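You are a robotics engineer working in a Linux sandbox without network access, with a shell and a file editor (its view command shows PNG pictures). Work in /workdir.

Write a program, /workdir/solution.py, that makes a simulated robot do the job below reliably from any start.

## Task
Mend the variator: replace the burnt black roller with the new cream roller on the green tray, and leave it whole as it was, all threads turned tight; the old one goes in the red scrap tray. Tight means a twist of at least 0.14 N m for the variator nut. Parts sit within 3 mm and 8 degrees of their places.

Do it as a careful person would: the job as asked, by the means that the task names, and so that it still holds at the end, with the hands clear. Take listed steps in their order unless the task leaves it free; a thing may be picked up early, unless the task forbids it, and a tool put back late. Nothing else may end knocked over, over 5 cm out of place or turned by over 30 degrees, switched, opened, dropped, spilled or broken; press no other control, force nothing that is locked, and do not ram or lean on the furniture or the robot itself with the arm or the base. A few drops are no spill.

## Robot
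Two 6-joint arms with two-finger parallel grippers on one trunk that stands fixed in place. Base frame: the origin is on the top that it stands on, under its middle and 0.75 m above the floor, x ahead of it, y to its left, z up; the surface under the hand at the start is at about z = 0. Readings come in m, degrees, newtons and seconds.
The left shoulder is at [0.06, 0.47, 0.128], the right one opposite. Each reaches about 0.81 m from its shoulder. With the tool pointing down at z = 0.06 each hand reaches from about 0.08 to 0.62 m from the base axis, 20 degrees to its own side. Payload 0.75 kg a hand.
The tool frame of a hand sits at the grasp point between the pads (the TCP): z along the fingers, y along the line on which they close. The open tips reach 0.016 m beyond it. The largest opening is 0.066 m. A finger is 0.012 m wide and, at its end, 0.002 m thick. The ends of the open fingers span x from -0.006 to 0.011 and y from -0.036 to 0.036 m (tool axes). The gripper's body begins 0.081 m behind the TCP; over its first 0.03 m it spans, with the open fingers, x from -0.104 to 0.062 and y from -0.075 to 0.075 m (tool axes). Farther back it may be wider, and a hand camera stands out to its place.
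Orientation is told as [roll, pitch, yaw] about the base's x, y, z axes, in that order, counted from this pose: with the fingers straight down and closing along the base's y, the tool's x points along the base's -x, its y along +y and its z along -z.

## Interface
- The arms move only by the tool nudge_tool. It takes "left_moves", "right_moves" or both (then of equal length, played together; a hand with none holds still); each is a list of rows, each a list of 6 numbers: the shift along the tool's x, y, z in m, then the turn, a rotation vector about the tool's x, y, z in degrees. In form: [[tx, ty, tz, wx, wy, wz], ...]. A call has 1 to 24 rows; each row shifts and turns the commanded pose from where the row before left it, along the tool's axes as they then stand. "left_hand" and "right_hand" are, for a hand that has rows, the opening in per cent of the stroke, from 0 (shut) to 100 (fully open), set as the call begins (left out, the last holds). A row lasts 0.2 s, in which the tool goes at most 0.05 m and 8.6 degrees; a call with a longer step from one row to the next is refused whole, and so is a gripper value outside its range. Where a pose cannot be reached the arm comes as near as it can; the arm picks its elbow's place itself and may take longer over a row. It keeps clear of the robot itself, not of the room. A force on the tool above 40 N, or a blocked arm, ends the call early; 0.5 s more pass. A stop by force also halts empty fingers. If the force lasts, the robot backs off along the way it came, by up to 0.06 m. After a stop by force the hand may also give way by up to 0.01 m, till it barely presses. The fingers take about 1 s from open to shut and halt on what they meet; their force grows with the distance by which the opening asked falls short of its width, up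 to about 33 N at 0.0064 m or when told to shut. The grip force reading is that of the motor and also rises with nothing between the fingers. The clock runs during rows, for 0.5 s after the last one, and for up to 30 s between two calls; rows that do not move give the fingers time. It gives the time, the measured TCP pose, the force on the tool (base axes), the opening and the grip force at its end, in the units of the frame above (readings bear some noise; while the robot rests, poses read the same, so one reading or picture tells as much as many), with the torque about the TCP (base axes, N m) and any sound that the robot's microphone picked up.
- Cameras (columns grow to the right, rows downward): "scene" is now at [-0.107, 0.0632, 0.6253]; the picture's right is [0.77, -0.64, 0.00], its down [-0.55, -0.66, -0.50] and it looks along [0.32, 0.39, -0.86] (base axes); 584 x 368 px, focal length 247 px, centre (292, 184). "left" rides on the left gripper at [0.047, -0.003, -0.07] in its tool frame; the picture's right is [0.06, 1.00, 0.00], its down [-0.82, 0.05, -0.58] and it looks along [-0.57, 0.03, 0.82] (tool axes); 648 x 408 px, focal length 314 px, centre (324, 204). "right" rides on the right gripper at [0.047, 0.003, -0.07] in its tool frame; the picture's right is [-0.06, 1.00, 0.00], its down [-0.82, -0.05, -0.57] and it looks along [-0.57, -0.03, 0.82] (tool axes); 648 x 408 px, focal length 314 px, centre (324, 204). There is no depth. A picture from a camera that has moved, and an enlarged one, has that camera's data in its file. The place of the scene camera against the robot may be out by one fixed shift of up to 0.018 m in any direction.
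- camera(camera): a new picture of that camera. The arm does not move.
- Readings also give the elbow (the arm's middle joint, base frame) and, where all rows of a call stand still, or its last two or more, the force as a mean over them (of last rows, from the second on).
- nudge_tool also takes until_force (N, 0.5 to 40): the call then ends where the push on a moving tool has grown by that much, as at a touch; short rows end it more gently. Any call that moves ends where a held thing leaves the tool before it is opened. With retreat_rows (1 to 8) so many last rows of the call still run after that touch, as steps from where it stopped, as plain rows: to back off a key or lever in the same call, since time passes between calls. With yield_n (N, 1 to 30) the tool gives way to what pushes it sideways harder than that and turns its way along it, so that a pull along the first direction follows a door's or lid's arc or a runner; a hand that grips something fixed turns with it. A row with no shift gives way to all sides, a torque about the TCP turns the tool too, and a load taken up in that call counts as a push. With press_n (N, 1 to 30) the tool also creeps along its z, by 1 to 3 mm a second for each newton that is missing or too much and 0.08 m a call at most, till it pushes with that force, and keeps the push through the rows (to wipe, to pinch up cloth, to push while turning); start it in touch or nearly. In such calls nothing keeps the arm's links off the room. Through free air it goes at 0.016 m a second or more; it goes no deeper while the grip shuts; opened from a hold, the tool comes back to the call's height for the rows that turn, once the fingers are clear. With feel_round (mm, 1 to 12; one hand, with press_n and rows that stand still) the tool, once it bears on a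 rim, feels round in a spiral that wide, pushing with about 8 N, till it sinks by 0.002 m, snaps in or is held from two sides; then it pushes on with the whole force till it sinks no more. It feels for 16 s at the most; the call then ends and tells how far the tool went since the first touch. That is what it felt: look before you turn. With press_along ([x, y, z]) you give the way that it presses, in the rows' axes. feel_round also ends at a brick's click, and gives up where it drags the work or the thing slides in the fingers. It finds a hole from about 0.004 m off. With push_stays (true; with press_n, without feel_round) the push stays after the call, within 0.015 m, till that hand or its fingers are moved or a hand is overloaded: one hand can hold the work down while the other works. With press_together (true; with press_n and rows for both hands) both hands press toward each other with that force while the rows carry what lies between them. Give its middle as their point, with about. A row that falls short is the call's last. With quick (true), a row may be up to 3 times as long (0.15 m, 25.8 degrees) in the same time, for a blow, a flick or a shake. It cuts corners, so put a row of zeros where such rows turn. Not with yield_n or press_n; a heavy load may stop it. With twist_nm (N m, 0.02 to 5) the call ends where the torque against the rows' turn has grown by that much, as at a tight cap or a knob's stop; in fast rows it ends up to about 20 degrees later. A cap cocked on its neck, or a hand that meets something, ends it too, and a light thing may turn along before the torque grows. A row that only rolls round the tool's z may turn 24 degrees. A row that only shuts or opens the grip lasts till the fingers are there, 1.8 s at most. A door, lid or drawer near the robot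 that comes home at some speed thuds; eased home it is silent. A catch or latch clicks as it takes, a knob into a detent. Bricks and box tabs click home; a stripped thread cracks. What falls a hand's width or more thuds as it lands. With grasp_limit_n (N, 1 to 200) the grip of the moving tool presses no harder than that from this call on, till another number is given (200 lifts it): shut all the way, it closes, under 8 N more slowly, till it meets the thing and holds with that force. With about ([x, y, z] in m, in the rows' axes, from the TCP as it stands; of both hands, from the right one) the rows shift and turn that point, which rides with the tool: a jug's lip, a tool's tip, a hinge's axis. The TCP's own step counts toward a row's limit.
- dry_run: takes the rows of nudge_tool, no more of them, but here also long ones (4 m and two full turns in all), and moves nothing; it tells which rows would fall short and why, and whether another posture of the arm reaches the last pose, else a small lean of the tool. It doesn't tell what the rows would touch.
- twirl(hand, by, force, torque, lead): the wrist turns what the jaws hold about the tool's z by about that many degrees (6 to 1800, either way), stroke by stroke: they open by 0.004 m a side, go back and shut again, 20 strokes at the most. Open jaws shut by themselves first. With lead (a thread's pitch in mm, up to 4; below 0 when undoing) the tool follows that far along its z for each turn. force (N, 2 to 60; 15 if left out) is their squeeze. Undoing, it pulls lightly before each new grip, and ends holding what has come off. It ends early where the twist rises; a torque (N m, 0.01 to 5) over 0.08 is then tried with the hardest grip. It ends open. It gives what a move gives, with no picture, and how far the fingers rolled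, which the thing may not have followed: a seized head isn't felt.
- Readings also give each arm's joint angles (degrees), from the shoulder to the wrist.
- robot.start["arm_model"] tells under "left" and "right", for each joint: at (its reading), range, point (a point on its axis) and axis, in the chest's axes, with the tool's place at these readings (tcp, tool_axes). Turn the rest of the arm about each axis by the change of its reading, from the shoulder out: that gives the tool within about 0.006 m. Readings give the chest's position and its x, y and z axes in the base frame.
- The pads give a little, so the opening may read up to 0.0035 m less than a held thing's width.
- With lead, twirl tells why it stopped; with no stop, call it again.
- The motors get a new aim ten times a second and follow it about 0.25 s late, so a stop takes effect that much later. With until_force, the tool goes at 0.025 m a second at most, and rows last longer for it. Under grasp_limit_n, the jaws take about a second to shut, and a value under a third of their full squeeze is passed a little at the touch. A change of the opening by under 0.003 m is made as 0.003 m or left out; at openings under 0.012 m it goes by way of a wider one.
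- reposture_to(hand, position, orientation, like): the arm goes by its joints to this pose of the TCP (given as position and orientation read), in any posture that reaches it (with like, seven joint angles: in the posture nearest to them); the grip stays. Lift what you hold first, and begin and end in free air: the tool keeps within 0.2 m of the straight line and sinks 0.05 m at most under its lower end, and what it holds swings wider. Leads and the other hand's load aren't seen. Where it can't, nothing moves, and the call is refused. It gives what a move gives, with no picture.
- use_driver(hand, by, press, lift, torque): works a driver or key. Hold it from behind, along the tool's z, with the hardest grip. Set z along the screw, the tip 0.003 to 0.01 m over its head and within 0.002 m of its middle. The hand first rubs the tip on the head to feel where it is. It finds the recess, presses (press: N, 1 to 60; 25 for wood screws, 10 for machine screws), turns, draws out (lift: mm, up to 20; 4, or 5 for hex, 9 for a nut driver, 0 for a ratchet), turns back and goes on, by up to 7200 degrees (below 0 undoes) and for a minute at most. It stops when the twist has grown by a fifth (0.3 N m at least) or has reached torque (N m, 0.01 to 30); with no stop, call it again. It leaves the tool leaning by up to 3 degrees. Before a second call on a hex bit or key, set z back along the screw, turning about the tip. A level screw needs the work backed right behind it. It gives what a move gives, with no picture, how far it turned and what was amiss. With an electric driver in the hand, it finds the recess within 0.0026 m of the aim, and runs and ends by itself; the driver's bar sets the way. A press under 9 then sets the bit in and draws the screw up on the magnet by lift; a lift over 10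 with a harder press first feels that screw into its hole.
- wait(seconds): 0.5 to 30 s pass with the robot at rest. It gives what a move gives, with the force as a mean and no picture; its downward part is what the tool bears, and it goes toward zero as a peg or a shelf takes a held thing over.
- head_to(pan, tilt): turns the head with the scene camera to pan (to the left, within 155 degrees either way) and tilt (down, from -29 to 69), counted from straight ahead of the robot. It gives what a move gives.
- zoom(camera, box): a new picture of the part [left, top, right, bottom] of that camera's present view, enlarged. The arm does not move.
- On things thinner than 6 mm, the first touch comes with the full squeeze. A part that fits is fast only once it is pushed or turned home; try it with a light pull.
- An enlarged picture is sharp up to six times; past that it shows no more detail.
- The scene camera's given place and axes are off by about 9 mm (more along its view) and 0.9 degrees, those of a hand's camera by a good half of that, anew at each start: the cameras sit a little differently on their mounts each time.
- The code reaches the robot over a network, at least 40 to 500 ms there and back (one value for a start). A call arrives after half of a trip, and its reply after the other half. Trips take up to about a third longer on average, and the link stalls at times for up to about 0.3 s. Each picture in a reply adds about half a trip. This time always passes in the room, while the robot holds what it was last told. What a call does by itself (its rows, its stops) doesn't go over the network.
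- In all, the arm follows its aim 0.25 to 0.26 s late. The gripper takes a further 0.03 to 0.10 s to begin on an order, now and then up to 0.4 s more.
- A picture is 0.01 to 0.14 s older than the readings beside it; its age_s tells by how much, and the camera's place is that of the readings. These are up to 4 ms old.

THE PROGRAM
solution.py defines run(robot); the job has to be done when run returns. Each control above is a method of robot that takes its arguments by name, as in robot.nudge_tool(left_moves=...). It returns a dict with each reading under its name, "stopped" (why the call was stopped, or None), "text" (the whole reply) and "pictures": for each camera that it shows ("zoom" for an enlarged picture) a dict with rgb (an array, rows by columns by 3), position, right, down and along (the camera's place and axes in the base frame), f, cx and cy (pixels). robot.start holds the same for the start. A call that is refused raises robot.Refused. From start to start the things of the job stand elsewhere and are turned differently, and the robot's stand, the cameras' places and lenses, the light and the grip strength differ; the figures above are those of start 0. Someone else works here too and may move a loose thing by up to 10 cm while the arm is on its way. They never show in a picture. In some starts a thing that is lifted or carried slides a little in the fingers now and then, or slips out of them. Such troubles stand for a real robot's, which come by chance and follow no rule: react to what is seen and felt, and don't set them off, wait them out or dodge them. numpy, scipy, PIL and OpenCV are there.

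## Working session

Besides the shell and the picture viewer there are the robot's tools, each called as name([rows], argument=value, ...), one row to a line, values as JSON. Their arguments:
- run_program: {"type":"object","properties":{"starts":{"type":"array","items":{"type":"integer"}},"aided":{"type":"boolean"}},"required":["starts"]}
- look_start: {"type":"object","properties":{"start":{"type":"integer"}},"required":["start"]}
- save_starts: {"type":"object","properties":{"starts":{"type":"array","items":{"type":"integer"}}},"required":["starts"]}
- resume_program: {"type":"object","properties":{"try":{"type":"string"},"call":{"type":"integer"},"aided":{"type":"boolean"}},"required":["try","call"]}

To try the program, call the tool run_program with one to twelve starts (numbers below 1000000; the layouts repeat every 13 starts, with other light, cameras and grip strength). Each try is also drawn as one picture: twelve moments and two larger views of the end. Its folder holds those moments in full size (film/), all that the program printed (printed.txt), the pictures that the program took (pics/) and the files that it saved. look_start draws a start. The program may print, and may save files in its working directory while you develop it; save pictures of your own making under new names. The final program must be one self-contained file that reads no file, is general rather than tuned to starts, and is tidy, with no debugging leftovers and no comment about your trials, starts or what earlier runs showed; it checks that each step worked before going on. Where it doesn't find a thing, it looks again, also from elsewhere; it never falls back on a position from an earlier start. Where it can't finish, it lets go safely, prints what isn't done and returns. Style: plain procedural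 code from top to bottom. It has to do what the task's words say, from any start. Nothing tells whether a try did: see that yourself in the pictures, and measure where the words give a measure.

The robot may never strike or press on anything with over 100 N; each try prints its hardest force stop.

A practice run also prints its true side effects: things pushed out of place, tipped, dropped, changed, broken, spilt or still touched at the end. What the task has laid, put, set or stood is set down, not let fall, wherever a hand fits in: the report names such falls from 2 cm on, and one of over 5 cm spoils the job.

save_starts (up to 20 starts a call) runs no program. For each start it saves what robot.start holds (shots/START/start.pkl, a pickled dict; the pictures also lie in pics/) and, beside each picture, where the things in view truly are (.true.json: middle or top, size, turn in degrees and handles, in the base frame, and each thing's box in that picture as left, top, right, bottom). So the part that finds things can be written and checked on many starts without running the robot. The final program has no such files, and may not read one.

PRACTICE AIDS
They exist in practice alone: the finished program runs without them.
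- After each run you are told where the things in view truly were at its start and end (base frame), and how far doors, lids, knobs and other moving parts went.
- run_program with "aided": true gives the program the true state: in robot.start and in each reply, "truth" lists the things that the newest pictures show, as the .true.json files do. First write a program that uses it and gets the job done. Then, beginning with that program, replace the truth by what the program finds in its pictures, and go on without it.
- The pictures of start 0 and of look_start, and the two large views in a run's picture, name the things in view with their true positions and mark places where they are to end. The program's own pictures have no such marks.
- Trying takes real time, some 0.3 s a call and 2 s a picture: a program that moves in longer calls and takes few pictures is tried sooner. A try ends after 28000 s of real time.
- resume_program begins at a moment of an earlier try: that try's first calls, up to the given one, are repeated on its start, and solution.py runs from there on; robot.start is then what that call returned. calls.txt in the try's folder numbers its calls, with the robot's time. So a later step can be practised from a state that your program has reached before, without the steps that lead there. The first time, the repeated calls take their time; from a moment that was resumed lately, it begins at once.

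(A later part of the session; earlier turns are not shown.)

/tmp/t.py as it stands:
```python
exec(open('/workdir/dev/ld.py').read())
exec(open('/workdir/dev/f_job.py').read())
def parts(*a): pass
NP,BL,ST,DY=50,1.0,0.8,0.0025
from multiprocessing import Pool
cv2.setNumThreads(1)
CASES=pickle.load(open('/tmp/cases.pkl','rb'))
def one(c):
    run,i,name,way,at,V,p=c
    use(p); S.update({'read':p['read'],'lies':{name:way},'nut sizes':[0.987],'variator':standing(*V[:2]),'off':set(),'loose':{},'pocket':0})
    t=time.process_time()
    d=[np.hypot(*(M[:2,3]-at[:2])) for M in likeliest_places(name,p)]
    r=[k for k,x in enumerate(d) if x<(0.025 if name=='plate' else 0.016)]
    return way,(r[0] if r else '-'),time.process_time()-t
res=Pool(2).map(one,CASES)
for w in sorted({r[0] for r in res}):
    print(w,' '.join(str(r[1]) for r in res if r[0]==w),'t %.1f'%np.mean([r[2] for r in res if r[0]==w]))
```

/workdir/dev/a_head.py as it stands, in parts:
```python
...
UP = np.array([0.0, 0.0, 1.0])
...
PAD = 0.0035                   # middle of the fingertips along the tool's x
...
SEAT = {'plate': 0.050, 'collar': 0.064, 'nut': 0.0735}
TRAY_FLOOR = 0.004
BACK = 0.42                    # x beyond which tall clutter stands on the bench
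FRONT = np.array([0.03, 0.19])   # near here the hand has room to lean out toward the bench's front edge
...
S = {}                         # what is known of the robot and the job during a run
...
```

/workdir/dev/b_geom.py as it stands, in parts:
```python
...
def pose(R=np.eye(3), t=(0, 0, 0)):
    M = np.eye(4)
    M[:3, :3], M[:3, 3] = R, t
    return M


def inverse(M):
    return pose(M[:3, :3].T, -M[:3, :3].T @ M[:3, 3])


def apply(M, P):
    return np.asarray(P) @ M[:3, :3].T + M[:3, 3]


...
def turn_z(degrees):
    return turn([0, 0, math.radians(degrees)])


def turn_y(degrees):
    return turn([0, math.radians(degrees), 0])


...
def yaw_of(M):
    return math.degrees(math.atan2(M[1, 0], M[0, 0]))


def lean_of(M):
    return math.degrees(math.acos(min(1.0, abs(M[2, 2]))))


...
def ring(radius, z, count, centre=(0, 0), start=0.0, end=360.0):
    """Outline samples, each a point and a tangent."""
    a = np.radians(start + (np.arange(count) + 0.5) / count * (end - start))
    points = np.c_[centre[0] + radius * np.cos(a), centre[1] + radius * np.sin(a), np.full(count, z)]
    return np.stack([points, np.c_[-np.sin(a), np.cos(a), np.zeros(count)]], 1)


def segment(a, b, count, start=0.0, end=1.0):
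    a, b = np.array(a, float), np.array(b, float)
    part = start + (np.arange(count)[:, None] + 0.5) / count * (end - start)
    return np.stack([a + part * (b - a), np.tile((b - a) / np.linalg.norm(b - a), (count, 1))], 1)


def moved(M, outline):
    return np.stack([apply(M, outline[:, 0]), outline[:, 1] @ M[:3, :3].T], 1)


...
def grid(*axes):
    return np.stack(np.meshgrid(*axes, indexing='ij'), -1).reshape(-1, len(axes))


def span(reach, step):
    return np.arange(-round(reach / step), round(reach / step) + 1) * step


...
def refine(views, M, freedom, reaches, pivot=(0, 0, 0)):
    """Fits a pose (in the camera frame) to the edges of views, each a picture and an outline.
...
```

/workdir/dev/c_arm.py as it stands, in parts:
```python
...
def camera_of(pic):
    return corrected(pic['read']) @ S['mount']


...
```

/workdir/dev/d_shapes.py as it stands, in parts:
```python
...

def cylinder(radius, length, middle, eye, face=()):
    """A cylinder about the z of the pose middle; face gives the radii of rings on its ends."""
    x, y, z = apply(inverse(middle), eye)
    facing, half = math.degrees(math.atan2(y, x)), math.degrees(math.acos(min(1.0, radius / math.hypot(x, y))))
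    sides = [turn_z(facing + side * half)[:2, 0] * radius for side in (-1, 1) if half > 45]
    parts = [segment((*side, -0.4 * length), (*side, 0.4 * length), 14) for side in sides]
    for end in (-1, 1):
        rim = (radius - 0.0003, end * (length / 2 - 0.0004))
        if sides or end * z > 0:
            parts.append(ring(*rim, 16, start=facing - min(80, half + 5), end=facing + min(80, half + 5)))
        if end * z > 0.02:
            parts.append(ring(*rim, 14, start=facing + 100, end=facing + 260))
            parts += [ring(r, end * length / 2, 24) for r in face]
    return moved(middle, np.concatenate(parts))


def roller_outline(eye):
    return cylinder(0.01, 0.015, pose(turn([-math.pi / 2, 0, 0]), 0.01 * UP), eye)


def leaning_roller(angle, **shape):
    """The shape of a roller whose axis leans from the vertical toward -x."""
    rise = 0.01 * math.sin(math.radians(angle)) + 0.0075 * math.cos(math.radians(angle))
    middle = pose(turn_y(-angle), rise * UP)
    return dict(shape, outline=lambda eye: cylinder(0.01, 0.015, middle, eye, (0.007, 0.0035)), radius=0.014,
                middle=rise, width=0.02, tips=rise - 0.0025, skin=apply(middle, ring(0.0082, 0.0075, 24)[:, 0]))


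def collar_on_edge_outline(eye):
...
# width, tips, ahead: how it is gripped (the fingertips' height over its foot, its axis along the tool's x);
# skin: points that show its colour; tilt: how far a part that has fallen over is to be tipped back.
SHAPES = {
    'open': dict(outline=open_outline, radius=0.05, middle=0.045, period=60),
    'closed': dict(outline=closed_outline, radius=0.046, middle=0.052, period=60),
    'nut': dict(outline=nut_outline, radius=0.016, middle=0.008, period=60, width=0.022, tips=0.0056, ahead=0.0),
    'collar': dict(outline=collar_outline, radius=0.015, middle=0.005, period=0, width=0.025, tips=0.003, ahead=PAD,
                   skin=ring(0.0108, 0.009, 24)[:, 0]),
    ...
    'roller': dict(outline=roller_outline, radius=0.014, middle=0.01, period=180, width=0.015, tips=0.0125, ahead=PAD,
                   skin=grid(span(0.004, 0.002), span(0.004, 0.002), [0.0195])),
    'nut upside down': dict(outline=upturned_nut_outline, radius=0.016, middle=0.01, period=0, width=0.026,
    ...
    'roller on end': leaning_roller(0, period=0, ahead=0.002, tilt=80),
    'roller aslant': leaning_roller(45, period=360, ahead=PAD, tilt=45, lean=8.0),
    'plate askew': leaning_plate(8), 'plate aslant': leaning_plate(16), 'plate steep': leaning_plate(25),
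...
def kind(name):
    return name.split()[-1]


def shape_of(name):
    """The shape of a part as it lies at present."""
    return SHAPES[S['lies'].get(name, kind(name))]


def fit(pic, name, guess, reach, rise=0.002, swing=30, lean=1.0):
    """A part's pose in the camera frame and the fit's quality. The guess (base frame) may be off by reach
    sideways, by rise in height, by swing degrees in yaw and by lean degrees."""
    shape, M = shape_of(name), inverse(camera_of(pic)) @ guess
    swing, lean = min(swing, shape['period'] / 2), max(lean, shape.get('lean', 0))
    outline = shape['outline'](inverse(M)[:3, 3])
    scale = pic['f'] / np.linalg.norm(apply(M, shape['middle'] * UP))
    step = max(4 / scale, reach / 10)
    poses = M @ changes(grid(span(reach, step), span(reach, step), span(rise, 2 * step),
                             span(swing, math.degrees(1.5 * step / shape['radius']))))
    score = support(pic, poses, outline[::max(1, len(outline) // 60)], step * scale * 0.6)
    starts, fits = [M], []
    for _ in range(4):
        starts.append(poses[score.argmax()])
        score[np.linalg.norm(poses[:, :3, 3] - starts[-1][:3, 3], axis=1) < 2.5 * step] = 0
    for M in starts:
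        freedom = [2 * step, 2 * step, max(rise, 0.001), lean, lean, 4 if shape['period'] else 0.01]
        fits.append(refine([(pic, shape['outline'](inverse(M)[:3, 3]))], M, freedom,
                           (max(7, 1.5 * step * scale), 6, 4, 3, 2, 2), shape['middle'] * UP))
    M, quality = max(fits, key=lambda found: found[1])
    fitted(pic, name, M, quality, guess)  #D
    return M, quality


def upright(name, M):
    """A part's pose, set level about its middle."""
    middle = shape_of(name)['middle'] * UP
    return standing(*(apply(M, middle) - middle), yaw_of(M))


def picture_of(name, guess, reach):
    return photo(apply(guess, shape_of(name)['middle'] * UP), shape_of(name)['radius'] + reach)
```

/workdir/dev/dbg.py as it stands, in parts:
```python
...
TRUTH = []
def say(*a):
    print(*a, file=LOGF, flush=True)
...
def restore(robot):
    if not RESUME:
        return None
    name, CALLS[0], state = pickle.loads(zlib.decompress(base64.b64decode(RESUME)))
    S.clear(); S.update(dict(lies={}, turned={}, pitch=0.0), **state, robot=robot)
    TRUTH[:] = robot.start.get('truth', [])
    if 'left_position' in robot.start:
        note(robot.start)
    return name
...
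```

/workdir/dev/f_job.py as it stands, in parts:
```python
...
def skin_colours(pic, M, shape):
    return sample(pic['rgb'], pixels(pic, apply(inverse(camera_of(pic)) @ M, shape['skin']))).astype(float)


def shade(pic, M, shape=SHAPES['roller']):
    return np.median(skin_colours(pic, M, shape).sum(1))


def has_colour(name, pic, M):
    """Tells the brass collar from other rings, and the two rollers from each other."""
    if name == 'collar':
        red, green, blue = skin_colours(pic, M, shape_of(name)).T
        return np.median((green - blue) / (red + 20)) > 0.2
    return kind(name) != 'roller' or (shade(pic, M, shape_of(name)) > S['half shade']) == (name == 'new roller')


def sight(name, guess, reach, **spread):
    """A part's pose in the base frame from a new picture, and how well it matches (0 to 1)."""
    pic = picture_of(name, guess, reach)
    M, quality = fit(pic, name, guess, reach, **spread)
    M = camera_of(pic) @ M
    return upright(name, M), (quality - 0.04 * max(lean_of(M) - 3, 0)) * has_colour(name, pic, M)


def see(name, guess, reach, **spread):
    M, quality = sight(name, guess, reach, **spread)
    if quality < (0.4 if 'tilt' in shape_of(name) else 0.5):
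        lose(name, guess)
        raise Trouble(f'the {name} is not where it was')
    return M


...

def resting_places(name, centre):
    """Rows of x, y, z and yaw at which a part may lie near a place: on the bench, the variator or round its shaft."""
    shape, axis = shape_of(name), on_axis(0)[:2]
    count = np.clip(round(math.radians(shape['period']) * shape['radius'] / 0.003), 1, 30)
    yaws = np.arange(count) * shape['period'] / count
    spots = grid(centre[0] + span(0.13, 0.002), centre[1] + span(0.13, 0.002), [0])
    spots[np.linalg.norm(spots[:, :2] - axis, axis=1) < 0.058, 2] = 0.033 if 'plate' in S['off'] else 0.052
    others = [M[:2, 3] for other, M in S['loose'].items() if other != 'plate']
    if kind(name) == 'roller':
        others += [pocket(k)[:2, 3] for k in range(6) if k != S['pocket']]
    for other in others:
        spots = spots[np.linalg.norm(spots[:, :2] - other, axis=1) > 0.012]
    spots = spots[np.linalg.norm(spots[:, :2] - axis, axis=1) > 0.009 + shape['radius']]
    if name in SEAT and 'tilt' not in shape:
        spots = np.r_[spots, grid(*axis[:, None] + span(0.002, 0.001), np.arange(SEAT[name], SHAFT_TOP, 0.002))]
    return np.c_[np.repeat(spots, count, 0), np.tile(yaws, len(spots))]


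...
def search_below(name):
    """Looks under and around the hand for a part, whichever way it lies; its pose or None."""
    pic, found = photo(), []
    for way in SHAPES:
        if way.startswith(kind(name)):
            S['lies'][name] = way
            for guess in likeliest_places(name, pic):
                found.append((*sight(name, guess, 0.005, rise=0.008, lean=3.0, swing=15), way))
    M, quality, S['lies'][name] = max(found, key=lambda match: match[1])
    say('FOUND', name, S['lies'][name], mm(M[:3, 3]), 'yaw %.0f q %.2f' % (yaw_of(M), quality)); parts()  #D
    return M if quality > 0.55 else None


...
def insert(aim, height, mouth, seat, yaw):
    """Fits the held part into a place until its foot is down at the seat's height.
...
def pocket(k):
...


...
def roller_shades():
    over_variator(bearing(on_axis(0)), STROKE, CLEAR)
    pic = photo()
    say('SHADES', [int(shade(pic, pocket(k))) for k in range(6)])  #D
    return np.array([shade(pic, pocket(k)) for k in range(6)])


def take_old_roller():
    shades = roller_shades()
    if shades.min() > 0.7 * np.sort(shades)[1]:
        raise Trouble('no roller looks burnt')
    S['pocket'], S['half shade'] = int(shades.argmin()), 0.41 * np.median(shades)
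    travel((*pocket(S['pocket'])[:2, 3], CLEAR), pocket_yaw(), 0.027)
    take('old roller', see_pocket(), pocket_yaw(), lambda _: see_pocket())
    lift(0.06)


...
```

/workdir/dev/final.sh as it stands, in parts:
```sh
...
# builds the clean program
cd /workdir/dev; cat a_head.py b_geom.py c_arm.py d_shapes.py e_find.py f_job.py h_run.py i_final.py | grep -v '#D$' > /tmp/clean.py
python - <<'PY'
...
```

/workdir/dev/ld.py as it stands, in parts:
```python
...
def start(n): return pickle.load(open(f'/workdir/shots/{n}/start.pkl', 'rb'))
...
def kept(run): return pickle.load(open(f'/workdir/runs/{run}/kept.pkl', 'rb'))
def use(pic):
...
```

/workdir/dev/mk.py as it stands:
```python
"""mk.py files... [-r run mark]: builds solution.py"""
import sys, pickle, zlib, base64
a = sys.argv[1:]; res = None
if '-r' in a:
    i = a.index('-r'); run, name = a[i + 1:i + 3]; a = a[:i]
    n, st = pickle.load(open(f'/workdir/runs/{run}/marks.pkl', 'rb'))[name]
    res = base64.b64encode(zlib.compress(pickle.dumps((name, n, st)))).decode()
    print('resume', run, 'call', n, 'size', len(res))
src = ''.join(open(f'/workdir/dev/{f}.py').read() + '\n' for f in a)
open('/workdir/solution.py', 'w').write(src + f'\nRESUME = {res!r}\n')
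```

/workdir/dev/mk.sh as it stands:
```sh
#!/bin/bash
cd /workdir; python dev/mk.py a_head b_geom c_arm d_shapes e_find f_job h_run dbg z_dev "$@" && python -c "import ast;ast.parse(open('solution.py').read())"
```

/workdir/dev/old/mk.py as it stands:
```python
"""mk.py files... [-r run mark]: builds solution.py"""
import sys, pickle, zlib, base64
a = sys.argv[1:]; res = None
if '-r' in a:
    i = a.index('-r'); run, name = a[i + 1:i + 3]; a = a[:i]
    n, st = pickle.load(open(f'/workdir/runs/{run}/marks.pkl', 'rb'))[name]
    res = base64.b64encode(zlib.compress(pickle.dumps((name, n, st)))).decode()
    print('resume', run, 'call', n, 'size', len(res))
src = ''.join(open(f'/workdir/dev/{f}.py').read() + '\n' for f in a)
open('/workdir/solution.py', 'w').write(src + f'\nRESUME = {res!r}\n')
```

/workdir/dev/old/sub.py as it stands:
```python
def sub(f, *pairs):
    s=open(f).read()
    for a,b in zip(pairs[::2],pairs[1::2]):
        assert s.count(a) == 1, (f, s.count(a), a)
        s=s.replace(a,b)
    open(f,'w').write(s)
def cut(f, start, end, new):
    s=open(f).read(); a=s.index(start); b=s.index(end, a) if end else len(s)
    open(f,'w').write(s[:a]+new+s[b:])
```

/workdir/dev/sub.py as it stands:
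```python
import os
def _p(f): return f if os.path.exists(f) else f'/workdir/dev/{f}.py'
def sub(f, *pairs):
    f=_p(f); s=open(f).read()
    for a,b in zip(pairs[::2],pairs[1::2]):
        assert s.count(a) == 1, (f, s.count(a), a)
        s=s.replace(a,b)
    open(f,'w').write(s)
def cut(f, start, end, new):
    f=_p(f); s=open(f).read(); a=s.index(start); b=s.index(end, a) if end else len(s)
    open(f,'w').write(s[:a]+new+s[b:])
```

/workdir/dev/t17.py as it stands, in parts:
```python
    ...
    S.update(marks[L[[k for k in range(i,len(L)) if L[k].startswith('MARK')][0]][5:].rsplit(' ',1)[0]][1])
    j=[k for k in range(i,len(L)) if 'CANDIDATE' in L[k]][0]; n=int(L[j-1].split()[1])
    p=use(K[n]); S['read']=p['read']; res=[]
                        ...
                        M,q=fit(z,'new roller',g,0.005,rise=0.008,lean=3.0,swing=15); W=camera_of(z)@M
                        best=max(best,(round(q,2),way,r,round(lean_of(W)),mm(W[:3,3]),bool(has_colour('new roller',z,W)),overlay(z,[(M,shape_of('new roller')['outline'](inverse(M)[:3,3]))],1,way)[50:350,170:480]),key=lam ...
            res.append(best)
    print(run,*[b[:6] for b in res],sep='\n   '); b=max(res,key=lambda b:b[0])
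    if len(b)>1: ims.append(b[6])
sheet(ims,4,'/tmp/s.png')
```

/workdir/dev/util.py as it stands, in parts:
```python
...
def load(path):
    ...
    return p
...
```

```bash
cd /workdir; cp dev/d_shapes.py dev/old/d_shapes_v35.py; python - <<'E'
import sys; sys.path.insert(0,'dev')
from sub import *
cut('d_shapes','def cylinder(','def roller_outline','''def cylinder(radius, length, middle, eye, face=()):
    """A chamfered cylinder about the z of the pose middle; face gives the radii of rings on its ends."""
    x, y, z = apply(inverse(middle), eye)
    facing, half = math.degrees(math.atan2(y, x)), math.degrees(math.acos(min(1.0, radius / math.hypot(x, y))))
    sides = [turn_z(facing + side * half)[:2, 0] * radius for side in (-1, 1) if half > 45]
    parts = [segment((*side, -0.4 * length), (*side, 0.4 * length), 14) for side in sides]
    inner, outer = (radius - CHAMFER, length / 2), (radius, length / 2 - CHAMFER)
    r, h = outer if abs(z) > math.hypot(x, y) else inner
    near, far = (dict(start=facing + side - 75, end=facing + side + 75) for side in (0, 180))
    for end in (-1, 1):
        if end * z > 0.02:
            parts += [ring(inner[0], end * inner[1], 16, **near), ring(r, end * h, 16, **far)]
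            parts += [ring(inside, end * length / 2, 24) for inside in face]
        elif sides:
            parts.append(ring(r, end * h, 16, **near))
    return moved(middle, np.concatenate(parts))


''')
sub('a_head',"TRAY_FLOOR = 0.004\n","TRAY_FLOOR, CHAMFER = 0.004, 0.0008\n")
E
python dev/t17.py
```

```text
035_start45
   (0.64, 'roller', 2, 0, [226.1, 256.1, 26.3], True)
   (0.25, 'roller on end', 0, 1, [111.0, 179.2, 4.1], False)
   (0.57, 'roller aslant', 0, 3, [251.5, 247.3, 30.2], True)
035_start46
   (0.63, 'roller', 1, 5, [274.7, 325.8, 34.0], True)
   (0.74, 'roller on end', 0, 1, [285.0, 305.7, 30.6], True)
   (0.43, 'roller aslant', 0, 5, [284.3, 302.8, 30.2], True)
035_start47
   (0.84, 'roller', 0, 0, [136.1, 267.8, 30.6], True)
   (0.38, 'roller on end', 0, 1, [92.6, 184.7, 0.4], False)
   (0.31, 'roller aslant', 0, 0, [129.3, 267.2, 29.5], True)
035_start48
   (0.31, 'roller', 1, 0, [293.0, 290.3, 43.6], True)
   (0.22, 'roller on end', 2, 2, [356.8, 171.4, -2.8], False)
   (0.71, 'roller aslant', 0, 1, [293.6, 288.0, 30.6], True)
035_start49
   (0.86, 'roller', 0, 0, [154.8, 290.8, 30.8], True)
   (0.24, 'roller on end', 0, 2, [151.1, 289.6, 23.7], True)
   (0.29, 'roller aslant', 2, 3, [192.3, 272.2, 40.2], True)
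035_start50
   (0.39, 'roller', 0, 1, [194.8, 247.1, 9.3], True)
   (0.33, 'roller on end', 0, 3, [92.2, 264.8, 9.0], False)
   (0.71, 'roller aslant', 0, 0, [167.6, 292.6, 32.1], True)
035_start51
   (0.44, 'roller', 0, 1, [195.9, 273.6, 36.4], True)
   (0.83, 'roller on end', 0, 0, [211.1, 230.4, 0.1], True)
   (0.45, 'roller aslant', 0, 7, [209.1, 228.2, -1.0], True)
035_start52
   (0.57, 'roller', 0, 0, [285.3, 249.8, 23.8], True)
   (0.23, 'roller on end', 0, 1, [311.1, 241.8, 26.0], True)
   (0.69, 'roller aslant', 0, 5, [310.1, 245.1, 30.4], True)
```

```bash
cd /workdir; cat > dev/t18.py <<'E'
exec(open('/workdir/dev/ld.py').read())
exec(open('/workdir/dev/f_job.py').read())
def parts(*a): pass
import glob
for d in sorted(glob.glob('/workdir/runs/03[245]*')):
    run=d.split('/')[-1]
    try: K=kept(run); F=pickle.load(open(d+'/fits.pkl','rb')); marks=pickle.load(open(d+'/marks.pkl','rb'))
    except Exception as e: continue
    hs=[m[1]['half shade'] for m in marks.values() if 'half shade' in m[1]]
    if not hs: continue
    S['lies']={}
    out={'new roller':[], 'old roller':[]}
    for f in F:
        if f['name'] in out and f['q']>0.62:
            p=use(K[f['pic']]); W=camera_of(p)@f['M']
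            out[f['name']].append('%.2f'%(shade(p,W)/hs[0]*0.41))
    print(run,'%d'%(hs[0]/0.41),'new',' '.join(out['new roller'][:14]),'| old',' '.join(out['old roller'][:10]))
E
python dev/t18.py
```

```text
032_start25 715 new 1.01 1.00 0.99 0.43 0.42 1.01 | old 0.11 0.26
034_start33 651 new  | old 0.23 0.26 0.27 0.28
034_start34 747 new  | old 0.12 0.26 0.26 0.24 0.23 0.10 0.27 0.24 0.25 0.24
034_start35 757 new  | old 0.12 0.39 0.36 0.34 0.21 0.34 0.36 0.34 0.22 0.37
034_start36 707 new 0.93 0.96 0.86 0.82 0.67 0.98 | old 0.20 0.18 0.22 0.25 0.19 0.18 0.25 0.24 0.28
034_start37 644 new 1.01 1.01 0.99 0.88 0.82 0.99 | old 0.26 0.25 0.27
034_start38 711 new 0.92 0.86 0.82 0.48 0.43 0.85 | old 0.10 0.20 0.22
034_start39 707 new  | old 0.13 0.34 0.26 0.36 1.07 0.25 0.36 0.38 0.35 0.36
034_start40 665 new 1.15 1.04 0.90 0.87 0.74 0.88 | old 0.23 0.27 0.30
034_start41 750 new 1.00 0.94 0.89 0.85 0.73 0.89 | old 0.19 0.28 0.30
034_start42 711 new 0.85 0.96 0.96 0.86 0.79 0.76 | old 0.22 0.22 0.24
034_start43 713 new 1.00 0.95 0.88 0.42 1.03 | old 0.10 0.27 0.29
034_start44 689 new 0.93 1.00 0.93 0.88 0.50 0.94 | old 0.13 0.22
035_start45 626 new 1.12 1.14 1.00 0.95 0.55 0.50 0.54 0.41 0.50 0.51 0.42 0.41 | old 0.23 0.37 1.14 0.32 0.29 0.15 0.61 0.63
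035_start46 650 new 1.11 1.06 1.06 0.58 0.55 0.52 0.55 0.55 0.54 0.59 0.58 | old 0.19 0.35 0.32 0.30 0.10 0.32 0.34
035_start47 715 new 0.95 0.98 0.81 0.81 1.01 0.86 0.82 0.91 0.91 0.95 0.84 0.78 0.58 | old 0.15 0.30 0.26 0.24 0.19 0.28 0.29
035_start48 510 new 1.17 1.03 1.01 0.92 | old 0.23 0.32 1.21 0.24 0.26 0.09 1.21 0.30 0.31
035_start49 533 new 1.12 1.10 1.16 1.11 1.36 1.07 1.08 0.52 1.19 0.70 1.18 1.04 0.50 | old 0.21 0.38 1.30 0.29 0.28 0.11 1.28 0.69 0.72
035_start50 668 new 0.90 1.00 0.91 0.80 0.97 0.39 0.95 0.94 0.81 0.72 0.52 0.97 0.97 0.97 | old 0.21 0.28 0.96 1.01 0.23 0.20 0.09 1.01 1.02 0.41
035_start51 538 new 1.08 1.07 0.97 0.67 0.86 0.67 0.67 0.68 | old 0.17 1.23 1.14 0.55 0.24 1.31 1.13 0.64 0.76
035_start52 480 new 1.26 1.25 1.13 0.97 0.71 | old 0.25 1.55 1.48 0.99 0.54 0.63 1.42 0.86 0.54 0.22
```

```bash
cd /workdir; python - <<'E'
import sys; sys.path.insert(0,'dev')
from sub import *
cut('f_job','def has_colour(','def see(','''def has_colour(name, pic, M):
    """Tells the brass collar from other rings, and the two rollers from each other and from grey metal."""
    if name == 'collar':
        red, green, blue = skin_colours(pic, M, shape_of(name)).T
        return np.median((green - blue) / (red + 20)) > 0.2
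    if kind(name) == 'roller':
        shades = skin_colours(pic, M, shape_of(name)).sum(1) / S['cream']
        return np.percentile(shades, 75) > 0.62 if name == 'new roller' else np.median(shades) < 0.45
    return True


def sight(name, guess, reach, **spread):
    """A part's pose in the base frame from a new picture, how well it matches (0 to 1), and the picture."""
    pic = picture_of(name, guess, reach)
    M, quality = fit(pic, name, guess, reach, **spread)
    M = camera_of(pic) @ M
    return upright(name, M), quality - 0.04 * max(lean_of(M) - max(3, shape_of(name).get('lean', 0)), 0), pic


''')
sub('f_job','''    M, quality = sight(name, guess, reach, **spread)
    if quality < (0.4''','''    M, quality, _ = sight(name, guess, reach, **spread)
    if quality < (0.4''',
'''def shade(pic, M, shape=SHAPES['roller']):
    return np.median(skin_colours(pic, M, shape).sum(1))


''','',
'''def resting_places(name, centre):''','''def is_vacant(name, spots):
    """Whether places are clear of the things that a lost part could be mistaken for."""
    others = [M[:2, 3] for other, M in S['loose'].items() if other != 'plate']
    if kind(name) == 'roller':
        others += [pocket(k)[:2, 3] for k in range(6) if k != S['pocket']]
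    return (np.linalg.norm(spots[:, None, :2] - np.reshape(others, (-1, 2)), axis=2) > 0.013).all(1)


def resting_places(name, centre):''',
'''    others = [M[:2, 3] for other, M in S['loose'].items() if other != 'plate']
    if kind(name) == 'roller':
        others += [pocket(k)[:2, 3] for k in range(6) if k != S['pocket']]
    for other in others:
        spots = spots[np.linalg.norm(spots[:, :2] - other, axis=1) > 0.012]
    spots = spots[np.linalg.norm(spots[:, :2] - axis, axis=1) > 0.009 + shape['radius']]
''','''    spots = spots[is_vacant(name, spots) & (np.linalg.norm(spots[:, :2] - axis, axis=1) > 0.009 + shape['radius'])]
''',
'''                found.append((*sight(name, guess, 0.005, rise=0.008, lean=3.0, swing=15), way))
''','''                M, quality, close = sight(name, guess, 0.005, rise=0.008, lean=3.0, swing=15)
                likely = has_colour(name, close, M) and is_vacant(name, M[None, :2, 3])[0]
                found.append((M, quality * likely - 0.1 * (way == 'roller'), way))
''',
'''    say('SHADES', [int(shade(pic, pocket(k))) for k in range(6)])  #D
    return np.array([shade(pic, pocket(k)) for k in range(6)])
''','''    shades = np.array([np.median(skin_colours(pic, pocket(k), SHAPES['roller']).sum(1)) for k in range(6)])
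    say('SHADES', shades.astype(int))  #D
    return shades
''',
"S['pocket'], S['half shade'] = int(shades.argmin()), 0.41 * np.median(shades)","S['pocket'], S['cream'] = int(shades.argmin()), np.median(shades)")
sub('d_shapes','''    middle = pose(turn_y(-angle), rise * UP)
    return dict(shape, outline=lambda eye: cylinder(0.01, 0.015, middle, eye, (0.007, 0.0035)), radius=0.014,
                middle=rise, width=0.02, tips=rise - 0.0025, skin=apply(middle, ring(0.0082, 0.0075, 24)[:, 0]))
''','''    middle = pose(turn_y(-angle), rise * UP)
    skin = np.r_[ring(0.0082, 0.0075, 24), ring(0.01, 0, 24 if angle else 0, start=-40, end=40)][:, 0]
    return dict(shape, outline=lambda eye: cylinder(0.01, 0.015, middle, eye, (0.007, 0.0035)), radius=0.014,
                middle=rise, width=0.02, tips=rise - 0.0025, skin=apply(middle, skin))
''',"tilt=45, lean=8.0)","tilt=45, lean=10.0)")
sub('dbg',"    TRUTH[:] = robot.start.get('truth', [])","    if 'half shade' in S: S['cream'] = S['half shade'] / 0.41\n    TRUTH[:] = robot.start.get('truth', [])")
sub('dev/t17.py',"    j=[k for k in range(i","    S['cream']=S['half shade']/0.41\n    j=[k for k in range(i","bool(has_colour('new roller',z,W))","bool(has_colour('new roller',z,W) and is_vacant('new roller',W[None,:2,3])[0])")
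E
python dev/t17.py
```

```text
035_start45
   (0.64, 'roller', 2, 0, [226.1, 256.1, 26.3], True)
   (0.25, 'roller on end', 0, 1, [111.0, 179.2, 4.1], False)
   (0.57, 'roller aslant', 0, 3, [251.5, 247.2, 30.1], True)
035_start46
   (0.63, 'roller', 1, 5, [274.7, 325.8, 34.0], False)
   (0.74, 'roller on end', 0, 1, [285.0, 305.7, 30.6], True)
   (0.45, 'roller aslant', 0, 5, [284.2, 302.9, 30.0], True)
035_start47
   (0.84, 'roller', 0, 0, [136.1, 267.8, 30.6], True)
   (0.38, 'roller on end', 0, 1, [92.6, 184.7, 0.4], False)
   (0.31, 'roller aslant', 0, 0, [129.7, 267.5, 31.3], True)
035_start48
   (0.31, 'roller', 1, 0, [293.0, 290.3, 43.6], True)
   (0.2, 'roller on end', 0, 1, [296.5, 286.5, 37.1], True)
   (0.71, 'roller aslant', 0, 2, [293.7, 288.0, 30.7], True)
035_start49
   (0.86, 'roller', 0, 0, [154.8, 290.8, 30.8], True)
   (0.24, 'roller on end', 0, 2, [151.1, 289.6, 23.7], True)
   (0.3, 'roller aslant', 2, 4, [192.4, 272.5, 41.0], False)
035_start50
   (0.39, 'roller', 0, 1, [194.8, 247.1, 9.3], True)
   (0.32, 'roller on end', 2, 2, [90.5, 266.1, 6.9], False)
   (0.7, 'roller aslant', 0, 0, [167.5, 292.6, 32.0], True)
035_start51
   (0.44, 'roller', 0, 1, [195.9, 273.6, 36.4], True)
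   (0.83, 'roller on end', 0, 0, [211.1, 230.4, 0.1], True)
   (0.43, 'roller aslant', 0, 7, [209.1, 228.2, -1.1], True)
035_start52
   (0.57, 'roller', 0, 0, [285.3, 249.8, 23.8], True)
   (0.23, 'roller on end', 0, 1, [311.1, 241.8, 26.0], True)
   (0.69, 'roller aslant', 0, 5, [310.1, 245.1, 30.4], True)
```

```bash
cd /workdir; sed -e 's/035\*/035_start45/' -e 's/    if len(b)>1: ims.append(b\[6\])/    ims+=[b[6] for b in res if len(b)>1]/' -e 's/\[50:350,170:480\]//' -e 's/sheet(ims,4/sheet(ims,2/' dev/t17.py > /tmp/t.py; python /tmp/t.py
```

```text
035_start45
   (0.64, 'roller', 2, 0, [226.1, 256.1, 26.3], True)
   (0.25, 'roller on end', 0, 1, [111.0, 179.2, 4.1], False)
   (0.57, 'roller aslant', 0, 3, [251.5, 247.2, 30.1], True)
```

View /tmp/s.png

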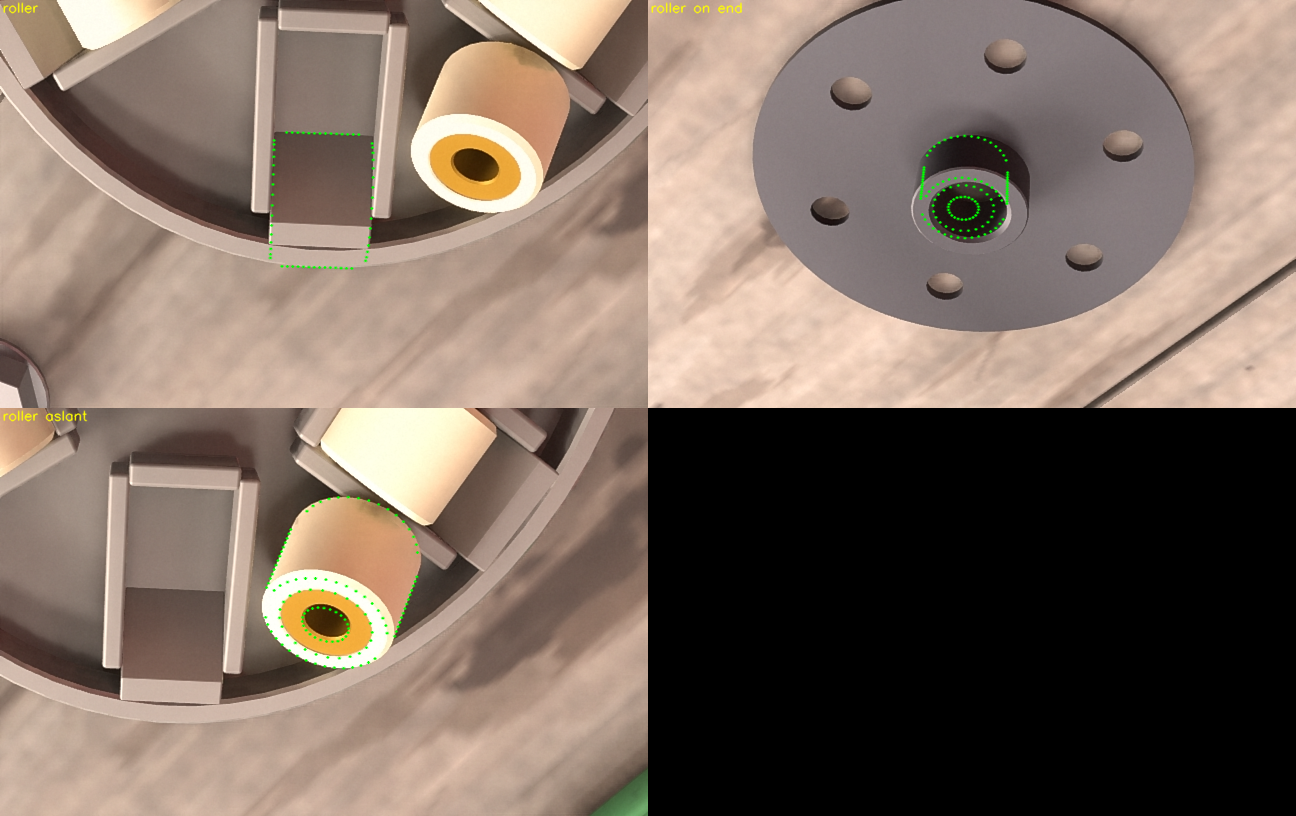

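```bash
cd /workdir; python - <<'E'
import sys; sys.path.insert(0,'dev')
from sub import *
sub('f_job','''        shades = skin_colours(pic, M, shape_of(name)).sum(1) / S['cream']
        return np.percentile(shades, 75) > 0.62 if name == 'new roller' else np.median(shades) < 0.45
''','''        shade = np.median(skin_colours(pic, M, shape_of(name)).sum(1)) / S['cream']
        return shade > 0.62 if name == 'new roller' else shade < 0.45
''')
sub('d_shapes',"skin = np.r_[ring(0.0082, 0.0075, 24), ring(0.01, 0, 24 if angle else 0, start=-40, end=40)][:, 0]","skin = (ring(0.01, 0, 24, start=-40, end=40) if angle else ring(0.0082, 0.0075, 24))[:, 0]",
"    'roller aslant': leaning_roller(45, period=360, ahead=PAD, tilt=45, lean=10.0),\n","    'roller steep': leaning_roller(33, period=360, ahead=PAD, tilt=50, lean=10.0),\n    'roller aslant': leaning_roller(52, period=360, ahead=PAD, tilt=40, lean=10.0),\n")
E
python dev/t17.py | grep -v False
```

```text
035_start45
   (0.56, 'roller steep', 0, 4, [253.0, 247.5, 30.0], True)
   (0.47, 'roller aslant', 0, 3, [252.2, 246.5, 29.2], True)
035_start46
   (0.74, 'roller on end', 0, 1, [285.0, 305.7, 30.6], True)
   (0.41, 'roller aslant', 0, 15, [287.5, 305.1, 31.0], True)
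035_start47
   (0.84, 'roller', 0, 0, [136.1, 267.8, 30.6], True)
   (0.26, 'roller steep', 0, 6, [134.6, 267.9, 40.0], True)
035_start48
   (0.31, 'roller', 1, 0, [293.0, 290.3, 43.6], True)
   (0.2, 'roller on end', 0, 1, [296.5, 286.5, 37.1], True)
   (0.59, 'roller steep', 0, 8, [292.1, 288.6, 31.0], True)
   (0.51, 'roller aslant', 0, 3, [293.2, 287.6, 29.0], True)
035_start49
   (0.86, 'roller', 0, 0, [154.8, 290.8, 30.8], True)
   (0.24, 'roller on end', 0, 2, [151.1, 289.6, 23.7], True)
   (0.33, 'roller aslant', 0, 4, [152.6, 289.1, 39.3], True)
035_start50
   (0.61, 'roller steep', 0, 9, [167.1, 294.2, 32.4], True)
   (0.66, 'roller aslant', 0, 6, [167.9, 291.3, 31.7], True)
035_start51
   (0.44, 'roller', 0, 1, [195.9, 273.6, 36.4], True)
   (0.83, 'roller on end', 0, 0, [211.1, 230.4, 0.1], True)
   (0.62, 'roller steep', 0, 8, [211.0, 229.3, -3.0], True)
   (0.45, 'roller aslant', 0, 16, [210.9, 228.3, -6.5], True)
035_start52
   (0.23, 'roller on end', 0, 1, [311.1, 241.8, 26.0], True)
   (0.58, 'roller steep', 0, 4, [308.9, 246.3, 30.4], True)
   (0.48, 'roller aslant', 0, 5, [309.0, 245.5, 29.0], True)
```

```bash
cd /workdir; python - <<'E'
import sys; sys.path.insert(0,'dev')
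from sub import *
sub('d_shapes',"    'roller steep': leaning_roller(33, period=360, ahead=PAD, tilt=50, lean=10.0),\n    'roller aslant': leaning_roller(52, period=360, ahead=PAD, tilt=40, lean=10.0),\n","    'roller aslant': leaning_roller(45, period=360, ahead=PAD, tilt=45, lean=10.0),\n",
"""    for M in starts:
        freedom = [2 * step, 2 * step, max(rise, 0.001), lean, lean, 4 if shape['period'] else 0.01]
        fits.append(refine([(pic, shape['outline'](inverse(M)[:3, 3]))], M, freedom,
                           (max(7, 1.5 * step * scale), 6, 4, 3, 2, 2), shape['middle'] * UP))
""","""    freedom = [2 * step, 2 * step, max(rise, 0.001), lean, lean, 4 if shape['period'] else 0.01]
    reaches = [(max(7, 1.5 * step * scale), 6, 4, 3, 2, 2)] + [(16, 12, 8, 6, 4, 3, 2, 2)] * (lean > 5)
    for M in starts:
        outline = shape['outline'](inverse(M)[:3, 3])
        fits += [refine([(pic, outline)], M, freedom, passes, shape['middle'] * UP) for passes in reaches]
""")
E
python dev/t17.py | grep -v False
```

```text
035_start45
   (0.57, 'roller aslant', 0, 3, [251.5, 247.2, 30.1], True)
035_start46
   (0.74, 'roller on end', 0, 1, [285.0, 305.7, 30.6], True)
035_start47
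   (0.84, 'roller', 0, 0, [136.1, 267.8, 30.6], True)
   (0.31, 'roller aslant', 0, 0, [129.7, 267.5, 31.3], True)
035_start48
   (0.31, 'roller', 1, 0, [293.0, 290.3, 43.6], True)
   (0.2, 'roller on end', 0, 1, [296.5, 286.5, 37.1], True)
   (0.71, 'roller aslant', 0, 2, [293.7, 288.0, 30.7], True)
035_start49
   (0.86, 'roller', 0, 0, [154.8, 290.8, 30.8], True)
   (0.24, 'roller on end', 0, 2, [151.1, 289.6, 23.7], True)
035_start50
   (0.7, 'roller aslant', 0, 3, [168.2, 293.0, 32.5], True)
035_start51
   (0.44, 'roller', 0, 1, [195.9, 273.6, 36.4], True)
   (0.83, 'roller on end', 0, 0, [211.1, 230.4, 0.1], True)
   (0.49, 'roller aslant', 0, 11, [212.3, 228.6, -1.3], True)
035_start52
   (0.23, 'roller on end', 0, 1, [311.1, 241.8, 26.0], True)
   (0.69, 'roller aslant', 0, 5, [310.0, 245.1, 30.4], True)
```

```bash
cd /workdir; sed -e 's/035\*/035_start45/' -e "s/^ims=\[\]/ims=[]\nfor a in (25,30,35,40,50,55,60): SHAPES['roller %d'%a]=leaning_roller(a,period=360,ahead=PAD,tilt=45,lean=10.0)/" -e 's/    if len(b)>1: ims.append(b\[6\])/    ims+=[b[6] for b in res[2:] if len(b)>1]/' dev/t17.py > /tmp/t.py; python /tmp/t.py
```

```text
035_start45
   (0.64, 'roller', 2, 0, [226.1, 256.1, 26.3], False)
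   (0.25, 'roller on end', 0, 1, [111.0, 179.2, 4.1], False)
   (0.57, 'roller aslant', 0, 3, [251.5, 247.2, 30.1], True)
   (0.56, 'roller 25', 1, 12, [254.6, 247.9, 32.0], True)
   (0.56, 'roller 30', 0, 7, [253.6, 247.5, 30.8], True)
   (0.57, 'roller 35', 0, 2, [252.6, 247.1, 29.9], True)
   (0.52, 'roller 40', 0, 2, [252.0, 247.4, 29.9], True)
   (0.49, 'roller 50', 0, 4, [252.4, 246.9, 29.1], True)
   (0.45, 'roller 55', 0, 7, [251.8, 246.9, 29.0], True)
   (0.41, 'roller 60', 0, 8, [242.4, 244.9, 33.5], True)
```

View /tmp/s.png

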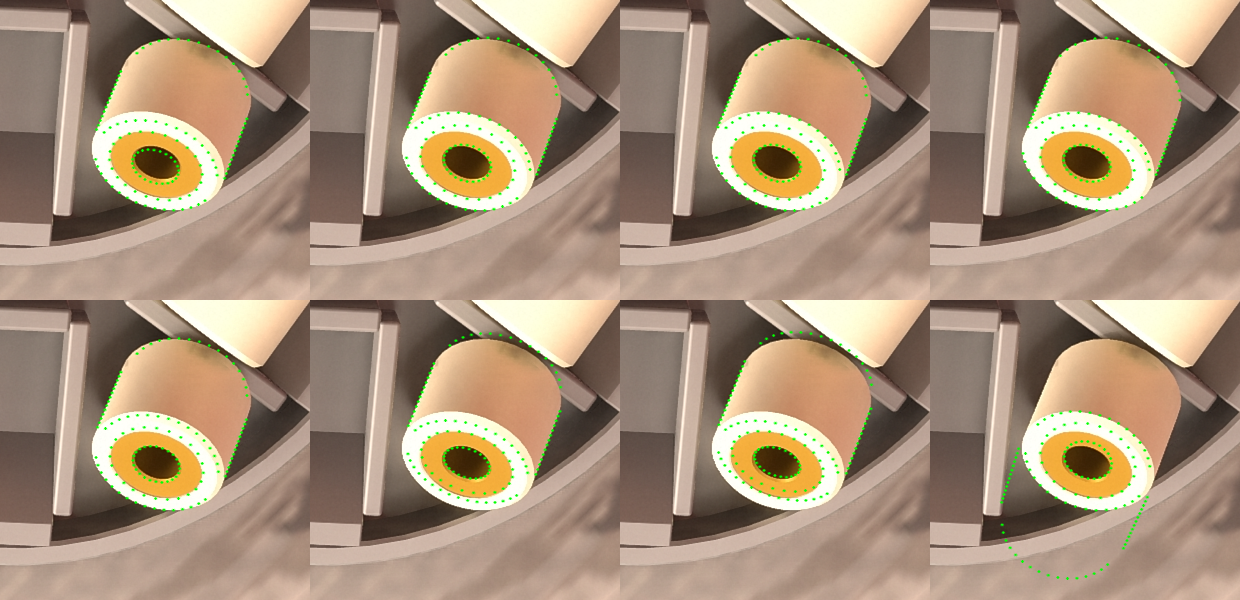

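```bash
cd /workdir; python - <<'E'
import sys; sys.path.insert(0,'dev')
from sub import *
sub('d_shapes',"""    reaches = [(max(7, 1.5 * step * scale), 6, 4, 3, 2, 2)] + [(16, 12, 8, 6, 4, 3, 2, 2)] * (lean > 5)
    for M in starts:
        outline = shape['outline'](inverse(M)[:3, 3])
        fits += [refine([(pic, outline)], M, freedom, passes, shape['middle'] * UP) for passes in reaches]
""","""    for M in starts:
        fits.append(refine([(pic, shape['outline'](inverse(M)[:3, 3]))], M, freedom,
                           (max(7, 1.5 * step * scale), 6, 4, 3, 2, 2), shape['middle'] * UP))
""","tilt=45, lean=10.0)","tilt=45, lean=10.0, sure=0.48)",
"skin=grid(span(0.004, 0.002), span(0.004, 0.002), [0.0195])),","skin=grid(span(0.004, 0.002), span(0.004, 0.002), [0.0195]), sure=0.65),",
"# skin: points that show its colour; tilt: how far a part that has fallen over is to be tipped back.","# skin: points that show its colour; tilt: how far a part that has fallen over is to be tipped back;\n# lean: how far it may lean beyond that; sure: the match from which a lost part counts as found.")
sub('f_job',"found.append((M, quality * likely - 0.1 * (way == 'roller'), way))","found.append((M, quality * likely - SHAPES[way].get('sure', 0.55), way))",
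"    M, quality, S['lies'][name] = max(found, key=lambda match: match[1])","    M, margin, S['lies'][name] = max(found, key=lambda match: match[1])",
"'yaw %.0f q %.2f' % (yaw_of(M), quality)); parts()  #D\n    return M if quality > 0.55 else None","'yaw %.0f margin %.2f' % (yaw_of(M), margin)); parts()  #D\n    return M if margin > 0 else None")
E
dev/mk.sh -r 035_start45 'fit the new roller!0'
```

```text
resume 035_start45 call 264 size 138940
```

resume_program(try="035_start45", call=264, aided=true)

```text
start 45: the program ran to its end; ended at 788 s after 339 calls; force stops 0; side effects: none; picture: runs/036_start45/film.png
truly, at the start (base frame, m): variator pulley on its stand middle [0.265, 0.294, 0.045], turned -80.0 degrees; cream roller middle [0.244, 0.13, 0.014], turned -178.0 degrees; ramp plate middle [0.265, 0.294, 0.057], turned -80.0 degrees; variator nut middle [0.265, 0.294, 0.08], turned -80.0 degrees; scrap top [0.358, 0.145, 0.004], turned -78.0 degrees; clutch pressure plate middle [0.49, -0.328, 0.017], turned -80.0 degrees; cardboard scrap middle [0.53, -0.541, 0.001], turned -90.0 degrees; blue flat screwdriver middle [0.545, -0.361, 0.009], turned 93.0 degrees; worn brake shoe middle [0.475, -0.31, 0.013], turned 38.0 degrees; emery stick middle [0.394, -0.27, 0.003], turned 8.0 degrees; gear lever middle [0.629, -0.365, 0.026], turned -88.0 degrees; primary gear middle [0.666, -0.446, 0.059], turned -12.0 degrees; starter motor middle [0.661, -0.363, 0.036], turned -117.0 degrees; clutch plate middle [0.618, -0.29, 0.039], turned -72.0 degrees; float bowl middle [0.425, -0.187, 0.018], turned -120.0 degrees; finned cylinder middle [0.688, -0.445, 0.022], turned 105.0 degrees
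truly, at the end (base frame, m): variator pulley on its stand middle [0.265, 0.294, 0.045], turned -81.0 degrees; cream roller middle [0.298, 0.282, 0.04], turned -21.0 degrees; cream roller middle [0.292, 0.317, 0.04], turned 39.0 degrees; ramp plate middle [0.265, 0.295, 0.057], turned -80.0 degrees; variator nut middle [0.265, 0.294, 0.08], turned 147.0 degrees; burnt black roller middle [0.352, 0.163, 0.012], turned -1.0 degrees; scrap top [0.358, 0.145, 0.004], turned -78.0 degrees; clutch pressure plate middle [0.49, -0.328, 0.017], turned -80.0 degrees; cardboard scrap middle [0.53, -0.541, 0.001], turned -90.0 degrees; blue flat screwdriver middle [0.545, -0.361, 0.009], turned 93.0 degrees; worn brake shoe middle [0.475, -0.31, 0.013], turned 38.0 degrees; emery stick middle [0.394, -0.27, 0.003], turned 8.0 degrees; gear lever middle [0.629, -0.365, 0.026], turned -88.0 degrees; primary gear middle [0.666, -0.446, 0.059], turned -12.0 degrees; starter motor middle [0.661, -0.363, 0.036], turned -117.0 degrees; clutch plate middle [0.618, -0.29, 0.039], turned -72.0 degrees
truly, parts that move: fuel tap lever turns from 0 (shut) to 90 (open) degrees: 0 at the start, 0 to 0 on the way, 0 at the end; choke lever turns from 0 (shut) to 45 (open) degrees: -0 at the start, -0 to -0 on the way, -0 at the end
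Could not fit the new roller yet: the new roller is not where it was
DONE
```

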